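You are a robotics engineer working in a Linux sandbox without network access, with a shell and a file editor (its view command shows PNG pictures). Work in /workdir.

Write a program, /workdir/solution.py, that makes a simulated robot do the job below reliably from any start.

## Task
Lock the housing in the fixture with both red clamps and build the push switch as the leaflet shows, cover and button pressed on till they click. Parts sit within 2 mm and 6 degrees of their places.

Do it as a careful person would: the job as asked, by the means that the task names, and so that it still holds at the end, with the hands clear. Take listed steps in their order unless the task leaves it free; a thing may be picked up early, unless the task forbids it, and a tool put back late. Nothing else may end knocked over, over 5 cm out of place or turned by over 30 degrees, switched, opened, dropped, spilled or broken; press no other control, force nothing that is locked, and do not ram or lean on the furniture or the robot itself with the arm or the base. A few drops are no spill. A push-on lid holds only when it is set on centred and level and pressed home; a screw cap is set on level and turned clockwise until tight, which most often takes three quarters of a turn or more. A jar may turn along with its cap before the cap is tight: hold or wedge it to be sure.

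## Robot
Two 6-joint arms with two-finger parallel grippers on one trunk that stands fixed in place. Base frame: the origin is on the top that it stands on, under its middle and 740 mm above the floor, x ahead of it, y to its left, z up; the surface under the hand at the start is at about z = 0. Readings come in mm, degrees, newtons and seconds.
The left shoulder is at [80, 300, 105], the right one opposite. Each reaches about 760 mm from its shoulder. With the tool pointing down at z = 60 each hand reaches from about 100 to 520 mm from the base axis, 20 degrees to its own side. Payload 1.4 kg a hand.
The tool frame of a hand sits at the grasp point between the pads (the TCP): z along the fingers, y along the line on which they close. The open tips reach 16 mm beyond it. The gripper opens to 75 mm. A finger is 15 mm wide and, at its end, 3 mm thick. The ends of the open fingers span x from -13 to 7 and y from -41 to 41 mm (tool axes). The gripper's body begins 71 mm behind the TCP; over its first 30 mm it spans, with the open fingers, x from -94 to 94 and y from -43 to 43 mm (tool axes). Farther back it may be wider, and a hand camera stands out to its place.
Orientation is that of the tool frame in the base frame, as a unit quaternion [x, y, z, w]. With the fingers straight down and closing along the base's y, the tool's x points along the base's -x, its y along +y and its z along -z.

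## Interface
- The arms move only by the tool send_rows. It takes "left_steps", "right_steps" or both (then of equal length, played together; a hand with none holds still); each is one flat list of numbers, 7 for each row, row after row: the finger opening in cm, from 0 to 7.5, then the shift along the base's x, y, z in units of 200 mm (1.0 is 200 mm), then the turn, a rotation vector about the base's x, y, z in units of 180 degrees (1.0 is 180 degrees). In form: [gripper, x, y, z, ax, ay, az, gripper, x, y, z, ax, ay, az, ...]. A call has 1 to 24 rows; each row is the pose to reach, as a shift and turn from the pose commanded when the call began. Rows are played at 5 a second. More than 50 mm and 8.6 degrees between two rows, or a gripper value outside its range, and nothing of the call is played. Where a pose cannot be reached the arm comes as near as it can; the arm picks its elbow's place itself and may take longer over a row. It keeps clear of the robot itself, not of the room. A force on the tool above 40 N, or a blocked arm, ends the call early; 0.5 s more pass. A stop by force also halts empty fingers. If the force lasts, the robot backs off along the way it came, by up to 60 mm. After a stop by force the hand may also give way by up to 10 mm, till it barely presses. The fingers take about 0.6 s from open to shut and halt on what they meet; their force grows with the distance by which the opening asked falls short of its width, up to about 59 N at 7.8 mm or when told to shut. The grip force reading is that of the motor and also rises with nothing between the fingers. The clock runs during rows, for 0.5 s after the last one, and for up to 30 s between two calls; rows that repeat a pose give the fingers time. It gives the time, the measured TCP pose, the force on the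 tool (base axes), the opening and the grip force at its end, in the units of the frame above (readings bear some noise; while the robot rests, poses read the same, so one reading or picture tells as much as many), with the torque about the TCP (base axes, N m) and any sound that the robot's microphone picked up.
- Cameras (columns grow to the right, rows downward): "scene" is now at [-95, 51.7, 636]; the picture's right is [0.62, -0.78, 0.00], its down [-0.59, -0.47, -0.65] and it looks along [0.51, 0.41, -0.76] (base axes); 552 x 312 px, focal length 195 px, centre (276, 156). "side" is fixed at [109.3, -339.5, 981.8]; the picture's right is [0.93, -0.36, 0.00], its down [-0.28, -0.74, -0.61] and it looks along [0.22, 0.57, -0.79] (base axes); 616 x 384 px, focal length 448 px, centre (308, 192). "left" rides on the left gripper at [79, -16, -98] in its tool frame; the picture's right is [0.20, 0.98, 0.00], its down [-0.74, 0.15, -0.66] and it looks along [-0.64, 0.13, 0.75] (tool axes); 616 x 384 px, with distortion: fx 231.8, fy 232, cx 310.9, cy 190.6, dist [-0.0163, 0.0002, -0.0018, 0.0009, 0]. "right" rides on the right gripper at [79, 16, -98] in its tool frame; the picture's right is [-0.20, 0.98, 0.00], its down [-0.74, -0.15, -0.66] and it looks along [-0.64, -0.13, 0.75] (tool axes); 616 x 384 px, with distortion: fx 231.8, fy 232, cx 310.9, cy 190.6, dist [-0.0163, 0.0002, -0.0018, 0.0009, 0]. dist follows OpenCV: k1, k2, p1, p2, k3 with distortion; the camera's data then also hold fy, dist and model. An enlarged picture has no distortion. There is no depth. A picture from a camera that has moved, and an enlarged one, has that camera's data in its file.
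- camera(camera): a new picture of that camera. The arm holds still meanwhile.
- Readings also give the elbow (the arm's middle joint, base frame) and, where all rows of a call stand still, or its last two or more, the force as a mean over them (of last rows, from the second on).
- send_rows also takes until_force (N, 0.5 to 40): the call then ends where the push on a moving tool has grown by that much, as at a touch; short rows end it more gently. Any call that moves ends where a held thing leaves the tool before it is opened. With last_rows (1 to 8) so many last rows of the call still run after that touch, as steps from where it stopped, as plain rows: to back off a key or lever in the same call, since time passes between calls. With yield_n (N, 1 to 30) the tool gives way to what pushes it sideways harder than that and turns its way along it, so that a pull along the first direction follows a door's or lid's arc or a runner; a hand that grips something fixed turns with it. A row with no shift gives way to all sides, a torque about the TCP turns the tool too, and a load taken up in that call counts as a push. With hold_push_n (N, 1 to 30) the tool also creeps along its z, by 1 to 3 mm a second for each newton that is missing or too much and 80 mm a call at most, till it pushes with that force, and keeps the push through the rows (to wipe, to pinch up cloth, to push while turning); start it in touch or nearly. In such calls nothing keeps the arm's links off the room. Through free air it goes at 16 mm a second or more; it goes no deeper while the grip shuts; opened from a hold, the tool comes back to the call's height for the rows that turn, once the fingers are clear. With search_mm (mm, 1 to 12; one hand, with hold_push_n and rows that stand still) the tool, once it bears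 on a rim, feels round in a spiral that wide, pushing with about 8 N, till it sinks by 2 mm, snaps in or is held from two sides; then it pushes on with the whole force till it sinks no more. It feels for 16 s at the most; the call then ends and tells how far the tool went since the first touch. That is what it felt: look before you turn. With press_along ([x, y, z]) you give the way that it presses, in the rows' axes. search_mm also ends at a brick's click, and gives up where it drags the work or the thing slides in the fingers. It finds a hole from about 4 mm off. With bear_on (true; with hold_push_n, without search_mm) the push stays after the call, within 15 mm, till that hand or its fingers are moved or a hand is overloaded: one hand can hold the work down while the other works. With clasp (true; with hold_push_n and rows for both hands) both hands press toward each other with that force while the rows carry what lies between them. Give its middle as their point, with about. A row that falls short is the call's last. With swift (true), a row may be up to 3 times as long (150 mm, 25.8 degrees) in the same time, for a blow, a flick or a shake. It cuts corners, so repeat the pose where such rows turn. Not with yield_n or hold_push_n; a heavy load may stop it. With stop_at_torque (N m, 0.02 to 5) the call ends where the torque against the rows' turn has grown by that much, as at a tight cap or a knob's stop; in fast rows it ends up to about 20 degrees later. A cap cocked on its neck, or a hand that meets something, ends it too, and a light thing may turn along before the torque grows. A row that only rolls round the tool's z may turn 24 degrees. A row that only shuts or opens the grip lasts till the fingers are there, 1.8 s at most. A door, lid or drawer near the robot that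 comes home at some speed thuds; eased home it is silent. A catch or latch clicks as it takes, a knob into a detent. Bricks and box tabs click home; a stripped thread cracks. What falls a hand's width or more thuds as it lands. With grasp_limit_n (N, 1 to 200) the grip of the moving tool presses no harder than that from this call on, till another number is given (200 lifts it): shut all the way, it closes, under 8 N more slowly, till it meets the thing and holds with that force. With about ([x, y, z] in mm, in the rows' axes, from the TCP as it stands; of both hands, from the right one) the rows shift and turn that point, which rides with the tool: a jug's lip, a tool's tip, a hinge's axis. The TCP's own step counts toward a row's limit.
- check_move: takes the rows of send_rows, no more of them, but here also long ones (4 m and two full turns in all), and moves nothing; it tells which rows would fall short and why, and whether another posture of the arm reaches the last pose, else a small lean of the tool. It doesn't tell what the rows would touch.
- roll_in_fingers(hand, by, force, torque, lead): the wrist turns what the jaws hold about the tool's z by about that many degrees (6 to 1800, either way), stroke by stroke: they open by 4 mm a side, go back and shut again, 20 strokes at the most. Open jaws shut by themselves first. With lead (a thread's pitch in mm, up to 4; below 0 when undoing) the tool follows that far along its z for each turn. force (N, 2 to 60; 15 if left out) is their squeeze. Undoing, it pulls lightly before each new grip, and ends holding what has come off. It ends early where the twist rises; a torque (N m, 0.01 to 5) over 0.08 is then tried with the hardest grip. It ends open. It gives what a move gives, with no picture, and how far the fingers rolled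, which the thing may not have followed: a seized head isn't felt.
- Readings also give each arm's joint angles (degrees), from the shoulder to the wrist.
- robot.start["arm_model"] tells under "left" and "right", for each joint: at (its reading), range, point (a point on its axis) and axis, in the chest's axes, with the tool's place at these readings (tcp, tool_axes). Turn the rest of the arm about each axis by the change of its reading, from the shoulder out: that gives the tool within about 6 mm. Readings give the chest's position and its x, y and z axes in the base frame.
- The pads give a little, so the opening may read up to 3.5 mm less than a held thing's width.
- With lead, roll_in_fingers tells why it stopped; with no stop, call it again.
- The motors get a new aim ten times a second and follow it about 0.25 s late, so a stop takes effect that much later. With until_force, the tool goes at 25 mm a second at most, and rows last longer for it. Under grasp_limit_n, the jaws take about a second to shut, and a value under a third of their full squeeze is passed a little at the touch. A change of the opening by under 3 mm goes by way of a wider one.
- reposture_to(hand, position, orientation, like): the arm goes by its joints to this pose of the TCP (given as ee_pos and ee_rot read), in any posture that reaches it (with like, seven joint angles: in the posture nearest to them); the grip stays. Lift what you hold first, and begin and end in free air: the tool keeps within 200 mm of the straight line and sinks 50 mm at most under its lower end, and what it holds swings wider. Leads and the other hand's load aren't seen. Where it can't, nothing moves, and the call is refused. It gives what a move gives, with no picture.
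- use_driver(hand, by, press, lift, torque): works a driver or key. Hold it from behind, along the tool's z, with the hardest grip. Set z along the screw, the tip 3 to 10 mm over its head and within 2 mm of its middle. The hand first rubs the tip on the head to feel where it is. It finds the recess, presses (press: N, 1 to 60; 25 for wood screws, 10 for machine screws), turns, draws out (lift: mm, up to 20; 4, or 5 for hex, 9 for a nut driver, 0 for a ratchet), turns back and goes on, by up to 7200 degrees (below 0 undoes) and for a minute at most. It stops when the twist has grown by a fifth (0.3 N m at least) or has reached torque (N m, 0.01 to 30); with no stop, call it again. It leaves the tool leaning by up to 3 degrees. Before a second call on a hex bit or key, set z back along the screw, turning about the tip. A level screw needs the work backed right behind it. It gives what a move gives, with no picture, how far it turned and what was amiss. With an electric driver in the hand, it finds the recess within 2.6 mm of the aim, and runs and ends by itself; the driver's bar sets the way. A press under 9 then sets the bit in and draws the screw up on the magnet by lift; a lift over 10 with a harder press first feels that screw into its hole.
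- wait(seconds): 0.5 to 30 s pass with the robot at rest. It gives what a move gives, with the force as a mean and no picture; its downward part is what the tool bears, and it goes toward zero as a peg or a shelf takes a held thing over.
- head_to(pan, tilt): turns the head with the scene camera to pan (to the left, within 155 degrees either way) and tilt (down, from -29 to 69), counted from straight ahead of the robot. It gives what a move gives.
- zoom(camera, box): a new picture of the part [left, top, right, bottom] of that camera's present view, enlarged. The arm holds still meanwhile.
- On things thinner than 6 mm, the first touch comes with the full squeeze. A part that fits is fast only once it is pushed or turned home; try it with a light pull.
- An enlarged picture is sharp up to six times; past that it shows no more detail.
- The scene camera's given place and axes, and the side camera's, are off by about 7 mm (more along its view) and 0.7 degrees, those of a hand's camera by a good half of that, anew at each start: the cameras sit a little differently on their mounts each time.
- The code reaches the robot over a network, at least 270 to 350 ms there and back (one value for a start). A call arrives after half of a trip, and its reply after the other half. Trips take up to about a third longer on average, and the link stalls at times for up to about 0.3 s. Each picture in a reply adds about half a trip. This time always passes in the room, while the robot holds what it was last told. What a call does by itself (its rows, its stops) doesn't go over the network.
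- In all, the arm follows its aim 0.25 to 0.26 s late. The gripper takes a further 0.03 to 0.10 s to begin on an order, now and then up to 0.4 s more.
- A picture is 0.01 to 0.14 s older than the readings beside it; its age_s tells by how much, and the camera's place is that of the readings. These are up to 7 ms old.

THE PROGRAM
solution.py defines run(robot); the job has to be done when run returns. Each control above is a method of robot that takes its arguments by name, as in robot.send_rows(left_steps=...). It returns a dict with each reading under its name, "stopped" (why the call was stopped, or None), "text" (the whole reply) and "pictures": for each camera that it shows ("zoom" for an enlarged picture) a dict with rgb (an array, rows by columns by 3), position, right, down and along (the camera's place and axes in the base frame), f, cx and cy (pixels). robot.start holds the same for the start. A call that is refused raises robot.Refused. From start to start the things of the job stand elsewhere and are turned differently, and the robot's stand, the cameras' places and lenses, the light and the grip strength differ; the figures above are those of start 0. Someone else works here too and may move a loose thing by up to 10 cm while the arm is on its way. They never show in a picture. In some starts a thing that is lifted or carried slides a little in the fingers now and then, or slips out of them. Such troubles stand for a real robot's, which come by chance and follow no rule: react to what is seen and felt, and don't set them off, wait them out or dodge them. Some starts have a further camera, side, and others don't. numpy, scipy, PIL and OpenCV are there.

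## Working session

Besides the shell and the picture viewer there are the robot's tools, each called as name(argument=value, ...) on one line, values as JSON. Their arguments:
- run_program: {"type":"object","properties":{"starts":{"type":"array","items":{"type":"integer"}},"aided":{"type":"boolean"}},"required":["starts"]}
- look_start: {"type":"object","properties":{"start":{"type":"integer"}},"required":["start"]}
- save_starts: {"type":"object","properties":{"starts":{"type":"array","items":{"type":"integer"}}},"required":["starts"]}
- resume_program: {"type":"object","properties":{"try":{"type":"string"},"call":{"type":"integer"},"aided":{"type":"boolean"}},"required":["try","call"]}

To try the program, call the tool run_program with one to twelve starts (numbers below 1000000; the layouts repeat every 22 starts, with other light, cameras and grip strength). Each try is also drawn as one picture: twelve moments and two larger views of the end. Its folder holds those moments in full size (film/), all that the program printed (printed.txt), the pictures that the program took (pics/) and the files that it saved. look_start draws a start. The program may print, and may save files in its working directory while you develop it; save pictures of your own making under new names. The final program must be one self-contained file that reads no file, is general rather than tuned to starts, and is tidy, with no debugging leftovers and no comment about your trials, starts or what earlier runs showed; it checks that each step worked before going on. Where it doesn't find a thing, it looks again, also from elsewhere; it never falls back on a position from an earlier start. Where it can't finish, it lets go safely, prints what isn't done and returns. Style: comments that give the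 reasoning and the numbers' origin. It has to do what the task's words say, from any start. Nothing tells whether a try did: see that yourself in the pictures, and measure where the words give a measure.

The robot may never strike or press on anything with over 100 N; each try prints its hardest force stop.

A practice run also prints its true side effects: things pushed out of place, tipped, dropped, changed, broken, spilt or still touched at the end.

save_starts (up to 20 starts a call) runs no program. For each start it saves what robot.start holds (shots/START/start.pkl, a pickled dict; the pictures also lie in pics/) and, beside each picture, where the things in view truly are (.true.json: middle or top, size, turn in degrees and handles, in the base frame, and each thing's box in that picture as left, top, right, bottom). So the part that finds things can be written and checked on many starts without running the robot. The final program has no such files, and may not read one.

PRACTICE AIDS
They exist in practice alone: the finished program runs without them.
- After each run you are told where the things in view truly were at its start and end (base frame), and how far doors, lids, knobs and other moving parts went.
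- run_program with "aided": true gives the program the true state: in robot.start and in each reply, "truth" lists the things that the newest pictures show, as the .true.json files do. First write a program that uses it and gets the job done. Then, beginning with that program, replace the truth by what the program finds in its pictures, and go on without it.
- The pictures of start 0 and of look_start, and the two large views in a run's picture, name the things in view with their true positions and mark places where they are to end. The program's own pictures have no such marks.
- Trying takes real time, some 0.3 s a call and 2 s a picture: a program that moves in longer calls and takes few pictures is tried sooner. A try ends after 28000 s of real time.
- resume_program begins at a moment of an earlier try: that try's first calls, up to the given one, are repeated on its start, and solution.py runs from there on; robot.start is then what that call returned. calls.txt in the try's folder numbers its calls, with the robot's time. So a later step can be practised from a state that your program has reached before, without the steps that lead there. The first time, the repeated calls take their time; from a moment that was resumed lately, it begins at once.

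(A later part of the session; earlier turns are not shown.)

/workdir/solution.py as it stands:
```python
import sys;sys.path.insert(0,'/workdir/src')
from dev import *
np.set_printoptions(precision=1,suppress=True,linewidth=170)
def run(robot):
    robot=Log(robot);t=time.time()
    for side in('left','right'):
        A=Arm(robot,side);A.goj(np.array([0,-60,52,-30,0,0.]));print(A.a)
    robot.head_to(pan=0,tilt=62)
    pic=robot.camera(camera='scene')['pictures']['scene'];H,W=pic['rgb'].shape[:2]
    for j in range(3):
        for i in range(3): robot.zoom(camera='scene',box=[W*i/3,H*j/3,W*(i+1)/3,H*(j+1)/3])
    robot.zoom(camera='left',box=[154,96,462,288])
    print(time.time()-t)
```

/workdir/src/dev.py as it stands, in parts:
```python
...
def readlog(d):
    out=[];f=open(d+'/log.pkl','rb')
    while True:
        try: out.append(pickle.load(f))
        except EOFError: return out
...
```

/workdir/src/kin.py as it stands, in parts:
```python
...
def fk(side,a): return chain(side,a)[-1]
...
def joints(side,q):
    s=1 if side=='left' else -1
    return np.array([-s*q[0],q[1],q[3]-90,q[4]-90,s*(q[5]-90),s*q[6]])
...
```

run_program(starts=[0,1,2,3,4,5,6,7,8,9,10], aided=true)

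```text
start 0: the program ran to its end; ended at 11 s after 14 calls; force stops 0; side effects: none; picture: runs/011_start0/film.png
truly, at the start (base frame, mm): long switch housing middle [477.0, 576.0, 11.0], turned 173.0 degrees; orange mains terminal middle [598.0, 337.0, 13.0], turned 164.0 degrees; green load terminal middle [214.0, -23.0, 13.0], turned -57.0 degrees; contact unit middle [488.0, 197.0, 20.0], turned -150.0 degrees; cord grip middle [415.0, 125.0, 12.0], turned 173.0 degrees; cord grip middle [215.0, 177.0, 12.0], turned -44.0 degrees; pilot lamp middle [683.0, 332.0, 16.0], turned 21.0 degrees; switch cover middle [207.0, 296.0, 10.0], turned -114.0 degrees; button cap middle [203.0, 67.0, 8.0], turned 105.0 degrees; left swing clamp middle [442.0, 270.0, 83.0], turned to 0.0 degrees (shut 90.0, open 0.0); right swing clamp middle [324.0, 152.0, 83.0], turned to 0.0 degrees (shut 90.0, open 0.0); leaflet middle [538.0, -27.0, 133.0], turned -136.0 degrees
truly, at the end (base frame, mm): long switch housing middle [477.0, 576.0, 11.0], turned 173.0 degrees; orange mains terminal middle [598.0, 337.0, 13.0], turned 164.0 degrees; green load terminal middle [214.0, -23.0, 13.0], turned -57.0 degrees; contact unit middle [488.0, 197.0, 20.0], turned -150.0 degrees; cord grip middle [415.0, 125.0, 12.0], turned 173.0 degrees; cord grip middle [215.0, 177.0, 12.0], turned -44.0 degrees; pilot lamp middle [683.0, 332.0, 16.0], turned 21.0 degrees; switch cover middle [207.0, 296.0, 10.0], turned -114.0 degrees; button cap middle [203.0, 67.0, 8.0], turned 105.0 degrees; right swing clamp middle [324.0, 152.0, 83.0], turned to 0.0 degrees (shut 90.0, open 0.0); left swing clamp middle [442.0, 270.0, 83.0], turned to 0.0 degrees (shut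 90.0, open 0.0); leaflet middle [538.0, -27.0, 133.0], turned -136.0 degrees
truly, parts that move: left swing clamp turns from 90 (shut) to 0 (open) degrees: 0 at the start, 0 to 0 on the way, 0 at the end; right swing clamp turns from 90 (shut) to 0 (open) degrees: 0 at the start, 0 to 0 on the way, 0 at the end
[ -0.  -48.8  42.6 -26.5  -0.8   0.3]
[  0.2 -47.   42.8 -25.6  -0.3  -0.5]
14.488893032073975

start 1: the program ran to its end; ended at 11 s after 14 calls; force stops 0; side effects: none; picture: runs/011_start1/film.png
truly, at the start (base frame, mm): long switch housing middle [637.0, 475.0, 11.0], turned -94.0 degrees; orange mains terminal middle [592.0, 257.0, 13.0], turned 140.0 degrees; green load terminal middle [138.0, 244.0, 13.0], turned 112.0 degrees; contact unit middle [590.0, 338.0, 20.0], turned -142.0 degrees; cord grip middle [126.0, 33.0, 12.0], turned 142.0 degrees; cord grip middle [88.0, 141.0, 12.0], turned 165.0 degrees; pilot lamp middle [491.0, 246.0, 16.0], turned 105.0 degrees; switch cover middle [185.0, -47.0, 10.0], turned 39.0 degrees; button cap middle [361.0, 24.0, 8.0], turned 51.0 degrees; left swing clamp middle [371.0, 199.0, 83.0], turned to 0.0 degrees (shut 90.0, open 0.0); right swing clamp middle [253.0, 82.0, 83.0], turned to 0.0 degrees (shut 90.0, open 0.0); leaflet middle [491.0, -89.0, 133.0], turned -130.0 degrees
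truly, at the end (base frame, mm): long switch housing middle [637.0, 475.0, 11.0], turned -94.0 degrees; orange mains terminal middle [592.0, 257.0, 13.0], turned 140.0 degrees; green load terminal middle [138.0, 244.0, 13.0], turned 112.0 degrees; contact unit middle [590.0, 338.0, 20.0], turned -142.0 degrees; cord grip middle [126.0, 33.0, 12.0], turned 142.0 degrees; cord grip middle [88.0, 141.0, 12.0], turned 165.0 degrees; pilot lamp middle [491.0, 246.0, 16.0], turned 105.0 degrees; switch cover middle [185.0, -47.0, 10.0], turned 39.0 degrees; button cap middle [361.0, 24.0, 8.0], turned 51.0 degrees; left swing clamp middle [371.0, 199.0, 83.0], turned to 0.0 degrees (shut 90.0, open 0.0); right swing clamp middle [253.0, 82.0, 83.0], turned to 0.0 degrees (shut 90.0, open 0.0); leaflet middle [491.0, -89.0, 133.0], turned -130.0 degrees
truly, parts that move: left swing clamp turns from 90 (shut) to 0 (open) degrees: 0 at the start, 0 to 0 on the way, 0 at the end; right swing clamp turns from 90 (shut) to 0 (open) degrees: 0 at the start, 0 to 0 on the way, 0 at the end
[  0.3 -48.9  42.8 -26.4  -0.9   0.1]
[ -0.5 -49.8  43.5 -29.    0.3  -0. ]
19.089510440826416

start 2: the program ran to its end; ended at 11 s after 14 calls; force stops 0; side effects: none; picture: runs/011_start2/film.png
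truly, at the start (base frame, mm): long switch housing middle [644.0, 481.0, 11.0], turned -33.0 degrees; orange mains terminal middle [440.0, 376.0, 13.0], turned -13.0 degrees; green load terminal middle [293.0, 239.0, 13.0], turned 84.0 degrees; contact unit middle [200.0, 350.0, 20.0], turned -30.0 degrees; cord grip middle [160.0, 62.0, 12.0], turned -110.0 degrees; cord grip middle [141.0, 106.0, 12.0], turned 14.0 degrees; switch cover middle [319.0, -12.0, 10.0], turned 61.0 degrees; button cap middle [145.0, -41.0, 8.0], turned 166.0 degrees; left swing clamp middle [406.0, 234.0, 83.0], turned to 0.0 degrees (shut 90.0, open 0.0); right swing clamp middle [289.0, 117.0, 83.0], turned to 0.0 degrees (shut 90.0, open 0.0); leaflet middle [581.0, -19.0, 133.0], turned -141.0 degrees
truly, at the end (base frame, mm): long switch housing middle [644.0, 481.0, 11.0], turned -33.0 degrees; orange mains terminal middle [440.0, 376.0, 13.0], turned -13.0 degrees; green load terminal middle [293.0, 239.0, 13.0], turned 84.0 degrees; contact unit middle [200.0, 350.0, 20.0], turned -30.0 degrees; cord grip middle [160.0, 62.0, 12.0], turned -110.0 degrees; cord grip middle [141.0, 106.0, 12.0], turned 14.0 degrees; pilot lamp middle [451.0, 173.0, 16.0], turned 155.0 degrees; switch cover middle [319.0, -12.0, 10.0], turned 61.0 degrees; button cap middle [145.0, -41.0, 8.0], turned 166.0 degrees; right swing clamp middle [289.0, 117.0, 83.0], turned to 0.0 degrees (shut 90.0, open 0.0); left swing clamp middle [406.0, 234.0, 83.0], turned to 0.0 degrees (shut 90.0, open 0.0)
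truly, parts that move: left swing clamp turns from 90 (shut) to 0 (open) degrees: 0 at the start, 0 to 0 on the way, 0 at the end; right swing clamp turns from 90 (shut) to 0 (open) degrees: 0 at the start, 0 to 0 on the way, 0 at the end
[  0.1 -49.2  42.9 -26.3  -0.8   0.2]
[  0.  -47.2  42.6 -25.4   0.6  -0.4]
15.22813606262207

start 3: the program ran to its end; ended at 12 s after 14 calls; force stops 0; side effects: none; picture: runs/011_start3/film.png
truly, at the start (base frame, mm): long switch housing middle [577.0, 428.0, 11.0], turned 150.0 degrees; orange mains terminal middle [468.0, 590.0, 13.0], turned 151.0 degrees; green load terminal middle [291.0, 254.0, 13.0], turned -45.0 degrees; contact unit middle [709.0, 512.0, 20.0], turned -78.0 degrees; cord grip middle [370.0, 44.0, 12.0], turned 140.0 degrees; cord grip middle [264.0, -31.0, 12.0], turned -114.0 degrees; pilot lamp middle [470.0, 404.0, 16.0], turned -81.0 degrees; switch cover middle [154.0, 56.0, 10.0], turned 165.0 degrees; button cap middle [81.0, -125.0, 8.0], turned -103.0 degrees; leaflet middle [562.0, -23.0, 133.0], turned -136.0 degrees; right swing clamp middle [324.0, 152.0, 83.0], turned to 0.0 degrees (shut 90.0, open 0.0)
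truly, at the end (base frame, mm): long switch housing middle [577.0, 428.0, 11.0], turned 150.0 degrees; orange mains terminal middle [468.0, 590.0, 13.0], turned 151.0 degrees; green load terminal middle [291.0, 254.0, 13.0], turned -45.0 degrees; contact unit middle [709.0, 512.0, 20.0], turned -78.0 degrees; cord grip middle [370.0, 44.0, 12.0], turned 140.0 degrees; cord grip middle [264.0, -31.0, 12.0], turned -114.0 degrees; pilot lamp middle [470.0, 404.0, 16.0], turned -81.0 degrees; switch cover middle [154.0, 56.0, 10.0], turned 165.0 degrees; button cap middle [81.0, -125.0, 8.0], turned -103.0 degrees; right swing clamp middle [324.0, 152.0, 83.0], turned to 0.0 degrees (shut 90.0, open 0.0); left swing clamp middle [442.0, 270.0, 83.0], turned to 0.0 degrees (shut 90.0, open 0.0); leaflet middle [562.0, -23.0, 133.0], turned -136.0 degrees
truly, parts that move: right swing clamp turns from 90 (shut) to 0 (open) degrees: 0 at the start, 0 to 0 on the way, 0 at the end; left swing clamp turns from 90 (shut) to 0 (open) degrees: 0 at the start, 0 to 0 on the way, 0 at the end
[  9.5 -47.2  41.7 -26.3   0.6 -10. ]
[  0.1 -46.9  42.7 -25.9   0.8  -0.3]
22.6088650226593

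start 4: the program ran to its end; ended at 11 s after 14 calls; force stops 0; side effects: none; picture: runs/011_start4/film.png
truly, at the start (base frame, mm): long switch housing middle [367.0, 518.0, 11.0], turned -26.0 degrees; orange mains terminal middle [200.0, 550.0, 13.0], turned -154.0 degrees; green load terminal middle [390.0, 179.0, 13.0], turned 148.0 degrees; contact unit middle [139.0, 241.0, 20.0], turned 44.0 degrees; cord grip middle [174.0, 89.0, 12.0], turned -45.0 degrees; cord grip middle [290.0, -134.0, 12.0], turned -104.0 degrees; switch cover middle [93.0, 130.0, 10.0], turned 112.0 degrees; button cap middle [359.0, 108.0, 8.0], turned 68.0 degrees; left swing clamp middle [271.0, 253.0, 83.0], turned to 0.0 degrees (shut 90.0, open 0.0); right swing clamp middle [271.0, 87.0, 83.0], turned to 0.0 degrees (shut 90.0, open 0.0); leaflet middle [546.0, -3.0, 133.0], turned -93.0 degrees
truly, at the end (base frame, mm): long switch housing middle [367.0, 518.0, 11.0], turned -26.0 degrees; orange mains terminal middle [200.0, 550.0, 13.0], turned -154.0 degrees; green load terminal middle [390.0, 179.0, 13.0], turned 148.0 degrees; contact unit middle [139.0, 241.0, 20.0], turned 44.0 degrees; cord grip middle [174.0, 89.0, 12.0], turned -45.0 degrees; cord grip middle [290.0, -134.0, 12.0], turned -104.0 degrees; pilot lamp middle [291.0, 364.0, 16.0], turned 81.0 degrees; switch cover middle [93.0, 130.0, 10.0], turned 112.0 degrees; button cap middle [359.0, 108.0, 8.0], turned 68.0 degrees; left swing clamp middle [271.0, 253.0, 83.0], turned to 0.0 degrees (shut 90.0, open 0.0); right swing clamp middle [271.0, 87.0, 83.0], turned to 0.0 degrees (shut 90.0, open 0.0); leaflet middle [546.0, -3.0, 133.0], turned -93.0 degrees
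truly, parts that move: left swing clamp turns from 90 (shut) to 0 (open) degrees: 0 at the start, 0 to 0 on the way, 0 at the end; right swing clamp turns from 90 (shut) to 0 (open) degrees: 0 at the start, 0 to 0 on the way, 0 at the end
[ -0.2 -49.   43.  -26.7  -0.7  -0.3]
[  0.2 -48.7  42.6 -26.3   0.2  -0.5]
14.889559984207153

start 5: the program ran to its end; ended at 11 s after 14 calls; force stops 0; side effects: none; picture: runs/011_start5/film.png
truly, at the start (base frame, mm): long switch housing middle [153.0, 174.0, 11.0], turned 100.0 degrees; orange mains terminal middle [702.0, 349.0, 13.0], turned -161.0 degrees; green load terminal middle [146.0, -46.0, 13.0], turned -113.0 degrees; contact unit middle [478.0, 437.0, 20.0], turned 152.0 degrees; cord grip middle [434.0, 97.0, 12.0], turned 26.0 degrees; cord grip middle [230.0, -212.0, 12.0], turned 108.0 degrees; pilot lamp middle [491.0, 246.0, 16.0], turned -18.0 degrees; switch cover middle [324.0, -30.0, 10.0], turned 33.0 degrees; button cap middle [105.0, -127.0, 8.0], turned 115.0 degrees; left swing clamp middle [371.0, 199.0, 83.0], turned to 0.0 degrees (shut 90.0, open 0.0); right swing clamp middle [253.0, 82.0, 83.0], turned to 0.0 degrees (shut 90.0, open 0.0); leaflet middle [524.0, -93.0, 133.0], turned -125.0 degrees
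truly, at the end (base frame, mm): long switch housing middle [153.0, 174.0, 11.0], turned 100.0 degrees; orange mains terminal middle [702.0, 349.0, 13.0], turned -161.0 degrees; green load terminal middle [146.0, -46.0, 13.0], turned -113.0 degrees; contact unit middle [478.0, 437.0, 20.0], turned 152.0 degrees; cord grip middle [434.0, 97.0, 12.0], turned 26.0 degrees; cord grip middle [230.0, -212.0, 12.0], turned 108.0 degrees; pilot lamp middle [491.0, 246.0, 16.0], turned -18.0 degrees; switch cover middle [324.0, -30.0, 10.0], turned 33.0 degrees; button cap middle [105.0, -127.0, 8.0], turned 115.0 degrees; left swing clamp middle [371.0, 199.0, 83.0], turned to 0.0 degrees (shut 90.0, open 0.0); right swing clamp middle [253.0, 82.0, 83.0], turned to 0.0 degrees (shut 90.0, open 0.0); leaflet middle [524.0, -93.0, 133.0], turned -125.0 degrees
truly, parts that move: left swing clamp turns from 90 (shut) to 0 (open) degrees: 0 at the start, 0 to 0 on the way, 0 at the end; right swing clamp turns from 90 (shut) to 0 (open) degrees: 0 at the start, 0 to 0 on the way, 0 at the end
[ -0.1 -48.7  42.6 -26.3  -0.6   0.5]
[  2.1 -47.6  43.2 -25.8   0.7  -2.4]
21.818318605422974

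start 6: the program ran to its end; ended at 13 s after 14 calls; force stops 0; side effects: none; picture: runs/011_start6/film.png
truly, at the start (base frame, mm): long switch housing middle [463.0, 559.0, 11.0], turned 77.0 degrees; green load terminal middle [332.0, -269.0, 13.0], turned 56.0 degrees; contact unit middle [361.0, 154.0, 20.0], turned 23.0 degrees; cord grip middle [388.0, 64.0, 12.0], turned -169.0 degrees; cord grip middle [241.0, -143.0, 12.0], turned 179.0 degrees; pilot lamp middle [75.0, 499.0, 16.0], turned 103.0 degrees; switch cover middle [147.0, 79.0, 10.0], turned 34.0 degrees; button cap middle [303.0, -61.0, 8.0], turned -13.0 degrees; left swing clamp middle [271.0, 253.0, 83.0], turned to 0.0 degrees (shut 90.0, open 0.0); right swing clamp middle [271.0, 87.0, 83.0], turned to 0.0 degrees (shut 90.0, open 0.0); leaflet middle [589.0, 111.0, 133.0], turned -81.0 degrees
truly, at the end (base frame, mm): long switch housing middle [463.0, 559.0, 11.0], turned 77.0 degrees; green load terminal middle [332.0, -269.0, 13.0], turned 56.0 degrees; contact unit middle [361.0, 154.0, 20.0], turned 23.0 degrees; cord grip middle [388.0, 64.0, 12.0], turned -169.0 degrees; cord grip middle [241.0, -143.0, 12.0], turned 179.0 degrees; pilot lamp middle [75.0, 499.0, 16.0], turned 103.0 degrees; switch cover middle [147.0, 79.0, 10.0], turned 34.0 degrees; button cap middle [303.0, -61.0, 8.0], turned -13.0 degrees; left swing clamp middle [271.0, 253.0, 83.0], turned to 0.0 degrees (shut 90.0, open 0.0); right swing clamp middle [271.0, 87.0, 83.0], turned to 0.0 degrees (shut 90.0, open 0.0); leaflet middle [589.0, 111.0, 133.0], turned -81.0 degrees
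truly, parts that move: left swing clamp turns from 90 (shut) to 0 (open) degrees: 0 at the start, 0 to 0 on the way, 0 at the end; right swing clamp turns from 90 (shut) to 0 (open) degrees: 0 at the start, 0 to 0 on the way, 0 at the end
[ -0.  -48.5  42.8 -25.6  -0.5   0.1]
[  0.5 -49.   42.7 -26.6   0.5  -0.5]
20.207398176193237

start 7: the program ran to its end; ended at 12 s after 14 calls; force stops 0; side effects: none; picture: runs/011_start7/film.png
truly, at the start (base frame, mm): long switch housing middle [701.0, 231.0, 11.0], turned -84.0 degrees; orange mains terminal middle [619.0, 459.0, 13.0], turned 115.0 degrees; green load terminal middle [281.0, 231.0, 13.0], turned 133.0 degrees; contact unit middle [451.0, 342.0, 20.0], turned -34.0 degrees; cord grip middle [133.0, -28.0, 12.0], turned 39.0 degrees; cord grip middle [87.0, -154.0, 12.0], turned -118.0 degrees; switch cover middle [111.0, 138.0, 10.0], turned -143.0 degrees; button cap middle [31.0, 181.0, 8.0], turned -120.0 degrees; left swing clamp middle [371.0, 199.0, 83.0], turned to 0.0 degrees (shut 90.0, open 0.0); leaflet middle [522.0, -12.0, 133.0], turned -150.0 degrees; right swing clamp middle [253.0, 82.0, 83.0], turned to 0.0 degrees (shut 90.0, open 0.0)
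truly, at the end (base frame, mm): long switch housing middle [701.0, 231.0, 11.0], turned -84.0 degrees; orange mains terminal middle [619.0, 459.0, 13.0], turned 115.0 degrees; green load terminal middle [281.0, 231.0, 13.0], turned 133.0 degrees; contact unit middle [451.0, 342.0, 20.0], turned -34.0 degrees; cord grip middle [133.0, -28.0, 12.0], turned 39.0 degrees; cord grip middle [87.0, -154.0, 12.0], turned -118.0 degrees; pilot lamp middle [535.0, 486.0, 16.0], turned 67.0 degrees; switch cover middle [111.0, 138.0, 10.0], turned -143.0 degrees; button cap middle [31.0, 181.0, 8.0], turned -120.0 degrees; left swing clamp middle [371.0, 199.0, 83.0], turned to 0.0 degrees (shut 90.0, open 0.0); right swing clamp middle [253.0, 82.0, 83.0], turned to 0.0 degrees (shut 90.0, open 0.0); leaflet middle [522.0, -12.0, 133.0], turned -150.0 degrees
truly, parts that move: left swing clamp turns from 90 (shut) to 0 (open) degrees: 0 at the start, 0 to 0 on the way, 0 at the end; right swing clamp turns from 90 (shut) to 0 (open) degrees: 0 at the start, 0 to 0 on the way, 0 at the end
[ -0.1 -48.4  42.7 -27.   -0.7   0.5]
[  1.6 -49.7  43.2 -26.3   0.6  -1.8]
22.614319562911987

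start 8: the program ran to its end; ended at 12 s after 14 calls; force stops 0; side effects: none; picture: runs/011_start8/film.png
truly, at the start (base frame, mm): long switch housing middle [206.0, 488.0, 11.0], turned 30.0 degrees; orange mains terminal middle [401.0, 570.0, 13.0], turned -87.0 degrees; green load terminal middle [146.0, 52.0, 13.0], turned 20.0 degrees; contact unit middle [113.0, 372.0, 20.0], turned 135.0 degrees; cord grip middle [352.0, -226.0, 12.0], turned 84.0 degrees; cord grip middle [428.0, -163.0, 12.0], turned -58.0 degrees; pilot lamp middle [324.0, 356.0, 16.0], turned -137.0 degrees; switch cover middle [-15.0, 151.0, 10.0], turned -36.0 degrees; button cap middle [217.0, -97.0, 8.0], turned -14.0 degrees; left swing clamp middle [221.0, 303.0, 83.0], turned to 0.0 degrees (shut 90.0, open 0.0); leaflet middle [461.0, 259.0, 133.0], turned -94.0 degrees; right swing clamp middle [221.0, 137.0, 83.0], turned to 0.0 degrees (shut 90.0, open 0.0)
truly, at the end (base frame, mm): long switch housing middle [206.0, 488.0, 11.0], turned 30.0 degrees; orange mains terminal middle [401.0, 570.0, 13.0], turned -87.0 degrees; green load terminal middle [146.0, 52.0, 13.0], turned 20.0 degrees; contact unit middle [113.0, 372.0, 20.0], turned 135.0 degrees; cord grip middle [352.0, -226.0, 12.0], turned 84.0 degrees; cord grip middle [428.0, -163.0, 12.0], turned -58.0 degrees; pilot lamp middle [324.0, 356.0, 16.0], turned -137.0 degrees; switch cover middle [-15.0, 151.0, 10.0], turned -36.0 degrees; button cap middle [217.0, -97.0, 8.0], turned -14.0 degrees; left swing clamp middle [221.0, 303.0, 83.0], turned to 0.0 degrees (shut 90.0, open 0.0); right swing clamp middle [221.0, 137.0, 83.0], turned to 0.0 degrees (shut 90.0, open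 0.0); leaflet middle [461.0, 259.0, 133.0], turned -94.0 degrees
truly, parts that move: left swing clamp turns from 90 (shut) to 0 (open) degrees: 0 at the start, 0 to 0 on the way, 0 at the end; right swing clamp turns from 90 (shut) to 0 (open) degrees: 0 at the start, 0 to 0 on the way, 0 at the end
[ 14.  -45.8  42.4 -25.8  -0.6 -14.5]
[  0.1 -49.2  42.9 -26.6   0.4  -0.2]
20.62247586250305

start 9: the program ran to its end; ended at 13 s after 14 calls; force stops 0; side effects: none; picture: runs/011_start9/film.png
truly, at the start (base frame, mm): long switch housing middle [74.0, 551.0, 11.0], turned 141.0 degrees; orange mains terminal middle [368.0, 383.0, 13.0], turned 142.0 degrees; green load terminal middle [147.0, -117.0, 13.0], turned 165.0 degrees; contact unit middle [264.0, 479.0, 20.0], turned 109.0 degrees; cord grip middle [97.0, 58.0, 12.0], turned -127.0 degrees; cord grip middle [347.0, -119.0, 12.0], turned -46.0 degrees; pilot lamp middle [345.0, 621.0, 16.0], turned -104.0 degrees; switch cover middle [117.0, 137.0, 10.0], turned 15.0 degrees; button cap middle [325.0, -7.0, 8.0], turned 44.0 degrees; left swing clamp middle [271.0, 253.0, 83.0], turned to 0.0 degrees (shut 90.0, open 0.0); leaflet middle [560.0, 121.0, 133.0], turned -96.0 degrees; right swing clamp middle [271.0, 87.0, 83.0], turned to 0.0 degrees (shut 90.0, open 0.0)
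truly, at the end (base frame, mm): long switch housing middle [74.0, 551.0, 11.0], turned 141.0 degrees; orange mains terminal middle [368.0, 383.0, 13.0], turned 142.0 degrees; green load terminal middle [147.0, -117.0, 13.0], turned 165.0 degrees; contact unit middle [264.0, 479.0, 20.0], turned 109.0 degrees; cord grip middle [97.0, 58.0, 12.0], turned -127.0 degrees; cord grip middle [347.0, -119.0, 12.0], turned -46.0 degrees; pilot lamp middle [345.0, 621.0, 16.0], turned -104.0 degrees; switch cover middle [117.0, 137.0, 10.0], turned 15.0 degrees; button cap middle [325.0, -7.0, 8.0], turned 44.0 degrees; left swing clamp middle [271.0, 253.0, 83.0], turned to 0.0 degrees (shut 90.0, open 0.0); right swing clamp middle [271.0, 87.0, 83.0], turned to 0.0 degrees (shut 90.0, open 0.0); leaflet middle [560.0, 121.0, 133.0], turned -96.0 degrees
truly, parts that move: left swing clamp turns from 90 (shut) to 0 (open) degrees: 0 at the start, 0 to 0 on the way, 0 at the end; right swing clamp turns from 90 (shut) to 0 (open) degrees: 0 at the start, 0 to 0 on the way, 0 at the end
[ -0.  -48.6  42.7 -26.7  -0.5  -0.2]
[ -0.5 -49.1  42.5 -25.9   0.9   0.1]
18.557072639465332

start 10: the program ran to its end; ended at 11 s after 14 calls; force stops 0; side effects: none; picture: runs/011_start10/film.png
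truly, at the start (base frame, mm): long switch housing middle [558.0, 455.0, 11.0], turned 94.0 degrees; orange mains terminal middle [812.0, 404.0, 13.0], turned 11.0 degrees; green load terminal middle [390.0, 60.0, 13.0], turned 74.0 degrees; contact unit middle [682.0, 376.0, 20.0], turned 84.0 degrees; cord grip middle [422.0, 103.0, 12.0], turned 1.0 degrees; cord grip middle [145.0, 61.0, 12.0], turned -1.0 degrees; pilot lamp middle [356.0, 468.0, 16.0], turned -160.0 degrees; switch cover middle [203.0, 242.0, 10.0], turned -52.0 degrees; button cap middle [192.0, -159.0, 8.0], turned 95.0 degrees; left swing clamp middle [442.0, 270.0, 83.0], turned to 0.0 degrees (shut 90.0, open 0.0); leaflet middle [580.0, -26.0, 133.0], turned -144.0 degrees; right swing clamp middle [324.0, 152.0, 83.0], turned to 0.0 degrees (shut 90.0, open 0.0)
truly, at the end (base frame, mm): long switch housing middle [558.0, 455.0, 11.0], turned 94.0 degrees; orange mains terminal middle [812.0, 404.0, 13.0], turned 11.0 degrees; green load terminal middle [390.0, 60.0, 13.0], turned 74.0 degrees; contact unit middle [682.0, 376.0, 20.0], turned 84.0 degrees; cord grip middle [422.0, 103.0, 12.0], turned 1.0 degrees; cord grip middle [145.0, 61.0, 12.0], turned -1.0 degrees; pilot lamp middle [356.0, 468.0, 16.0], turned -160.0 degrees; switch cover middle [203.0, 242.0, 10.0], turned -52.0 degrees; button cap middle [192.0, -159.0, 8.0], turned 95.0 degrees; right swing clamp middle [324.0, 152.0, 83.0], turned to 0.0 degrees (shut 90.0, open 0.0); left swing clamp middle [442.0, 270.0, 83.0], turned to 0.0 degrees (shut 90.0, open 0.0)
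truly, parts that move: left swing clamp turns from 90 (shut) to 0 (open) degrees: 0 at the start, 0 to 0 on the way, 0 at the end; right swing clamp turns from 90 (shut) to 0 (open) degrees: 0 at the start, 0 to 0 on the way, 0 at the end
[ 13.5 -45.4  42.1 -25.4   0.3 -14.2]
[  0.3 -47.   42.7 -25.6   0.1  -0.2]
18.399147987365723
```

```bash
cd /workdir; ls runs
```

```text
002_start1
004_start0
005_start0
006_start0
007_start0
008_start0
009_start0
010_start0
011_start0
011_start1
011_start10
011_start2
011_start3
011_start4
011_start5
011_start6
011_start7
011_start8
011_start9
```

```bash
cd /workdir && python3 - <<'E'
import sys;sys.path.insert(0,'src')
from dev import *
np.set_printoptions(precision=1,suppress=True,linewidth=170)
for d in ('runs/011_start0','runs/011_start10'):
  for n,k,r in readlog(d):
    if n=='send_rows':
        print([l for l in r['text'].split('\n') if not l.startswith(('left_','right_','chest','head','clock'))],r['left_ee_pos'],r['right_ee_pos'],r['left_elbow'])
print(fk('left',[0,-60,52,-30,0,0])[:3,3])
for n,k,r in readlog('runs/010_start0'):
    if n=='send_rows':
        L=[l for l in r['text'].split('\n') if not l.startswith(('left_','right_','chest','head','clock','left joints'))]
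        if L: print(L,r['left_ee_pos'],joints('left',r['left_joint angles']))
E
sed -i 's/0,-60,52,-30,0,0\./0,-44,38,-27,0,0./' solution.py
```

```text
["left hand out of reach, approached as far as the arm can: row 8 (row 8: the arm would meet the robot's body; short by 26.0 mm and 5.0 degrees)", "left joints allow a turn about the tool's z of: [0.0, -110.0]"] [211.1, 297.4, 139.3] [306.4, -295.4, 128.2] [-118.0, 301.6, 277.9]
["right hand out of reach, approached as far as the arm can: row 5 (row 5: the arm would meet the robot's body; short by 21.0 mm and 8.0 degrees)", "right joints allow a turn about the tool's z of: [110.0, 0.0]"] [212.2, 297.8, 139.3] [208.2, -300.0, 132.3] [-118.0, 301.6, 277.9]
["left hand out of reach, approached as far as the arm can: row 7 (row 7: the arm would meet the robot's body; short by 22.0 mm and 5.0 degrees)", "left joints allow a turn about the tool's z of: [100.0, 0.0]"] [204.0, 346.7, 133.1] [307.0, -295.1, 128.0] [-103.5, 260.3, 287.0]
["right hand out of reach, approached as far as the arm can: row 5 (row 5: the arm would meet the robot's body; short by 20.0 mm and 8.0 degrees)", "right joints allow a turn about the tool's z of: [110.0, 0.0]"] [204.7, 346.4, 133.0] [208.6, -298.6, 133.0] [-103.5, 260.3, 287.0]
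[198.9 300.  114.1]
["left hand out of reach, approached as far as the arm can: row 11 (row 11: the arm would meet the robot's body; short by 9.0 mm and 6.0 degrees)"] [179.3, 258.4, 106.8] [-57.7 -43.3  49.1 -18.8  22.1 -22.8]
["left hand out of reach, approached as far as the arm can: row 1 (row 1: the arm would meet the robot's body; short by 7.0 mm and 5.0 degrees)"] [180.5, 257.6, 106.7] [-58.3 -42.7  49.2 -18.9  22.7 -23. ]
["left hand out of reach, approached as far as the arm can: row 1 (row 1: the arm would meet the robot's body; short by 3.0 mm and 8.0 degrees)"] [189.0, 239.3, 116.7] [-55.3 -56.5  52.  -27.1  19.1 -24.7]
["left hand out of reach, approached as far as the arm can: row 2 (row 2: the arm would meet the robot's body; short by 24.0 mm and 6.0 degrees)"] [189.3, 256.6, 111.6] [-41.6 -57.9  52.2 -26.2  10.8 -31.1]
["left hand out of reach, approached as far as the arm can: row 2 (row 2: the arm would meet the robot's body; short by 3.0 mm and 3.0 degrees)"] [182.8, 249.8, 104.9] [-29.  -61.8  53.9 -27.3  -3.5 -36. ]
["left hand out of reach, approached as far as the arm can: row 2 (row 2: the arm would meet the robot's body; short by 5.0 mm and 4.0 degrees)"] [184.8, 252.3, 103.1] [-40.8 -59.2  53.9 -26.9   7.7 -32.4]
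["left hand out of reach, approached as far as the arm can: row 1 (row 1: the arm would meet the robot's body; short by 6.0 mm and 4.0 degrees)"] [185.0, 255.4, 100.0] [-39.2 -57.8  54.  -26.9   7.7 -30.8]
["left hand out of reach, approached as far as the arm can: row 1 (row 1: the arm would meet the robot's body; short by 13.0 mm and 6.0 degrees)"] [184.4, 254.9, 99.5] [-38.4 -57.8  53.9 -26.9   6.8 -30.7]
["left hand out of reach, approached as far as the arm can: row 5 (row 5: the arm would meet the robot's body; short by 5.0 mm and 7.0 degrees)"] [195.6, 244.6, 121.9] [-69.2 -63.   56.2 -24.6  29.2 -42.5]
["left hand out of reach, approached as far as the arm can: row 2 (row 2: the arm would meet the robot's body; short by 14.0 mm and 8.0 degrees)"] [180.3, 205.7, 128.6] [-100.9  -57.7   58.1  -18.7   42.   -48.9]
["left hand out of reach, approached as far as the arm can: row 4 (row 4: the arm can't take that pose from this posture; short by 3.0 mm and 2.0 degrees)"] [472.2, 586.1, 290.0] [ 35.1  38.8 -70.6 -11.7   7.3  33.7]
['left hand out of reach, approached as far as the arm can: row 11 (row 11: joint 4 at its end (1 is at the shoulder); short by 2.0 mm and 8.0 degrees)'] [421.4, 191.9, 290.3] [-19.8  15.5 -40.4  -3.1  18.5  50.7]
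['left hand out of reach, approached as far as the arm can: row 3 (row 3: joint 4 at its end (1 is at the shoulder); short by 9.0 mm and 3.0 degrees)'] [422.7, 189.3, 199.8] [-19.4  23.6 -32.3  -2.4  17.2  51.5]
```

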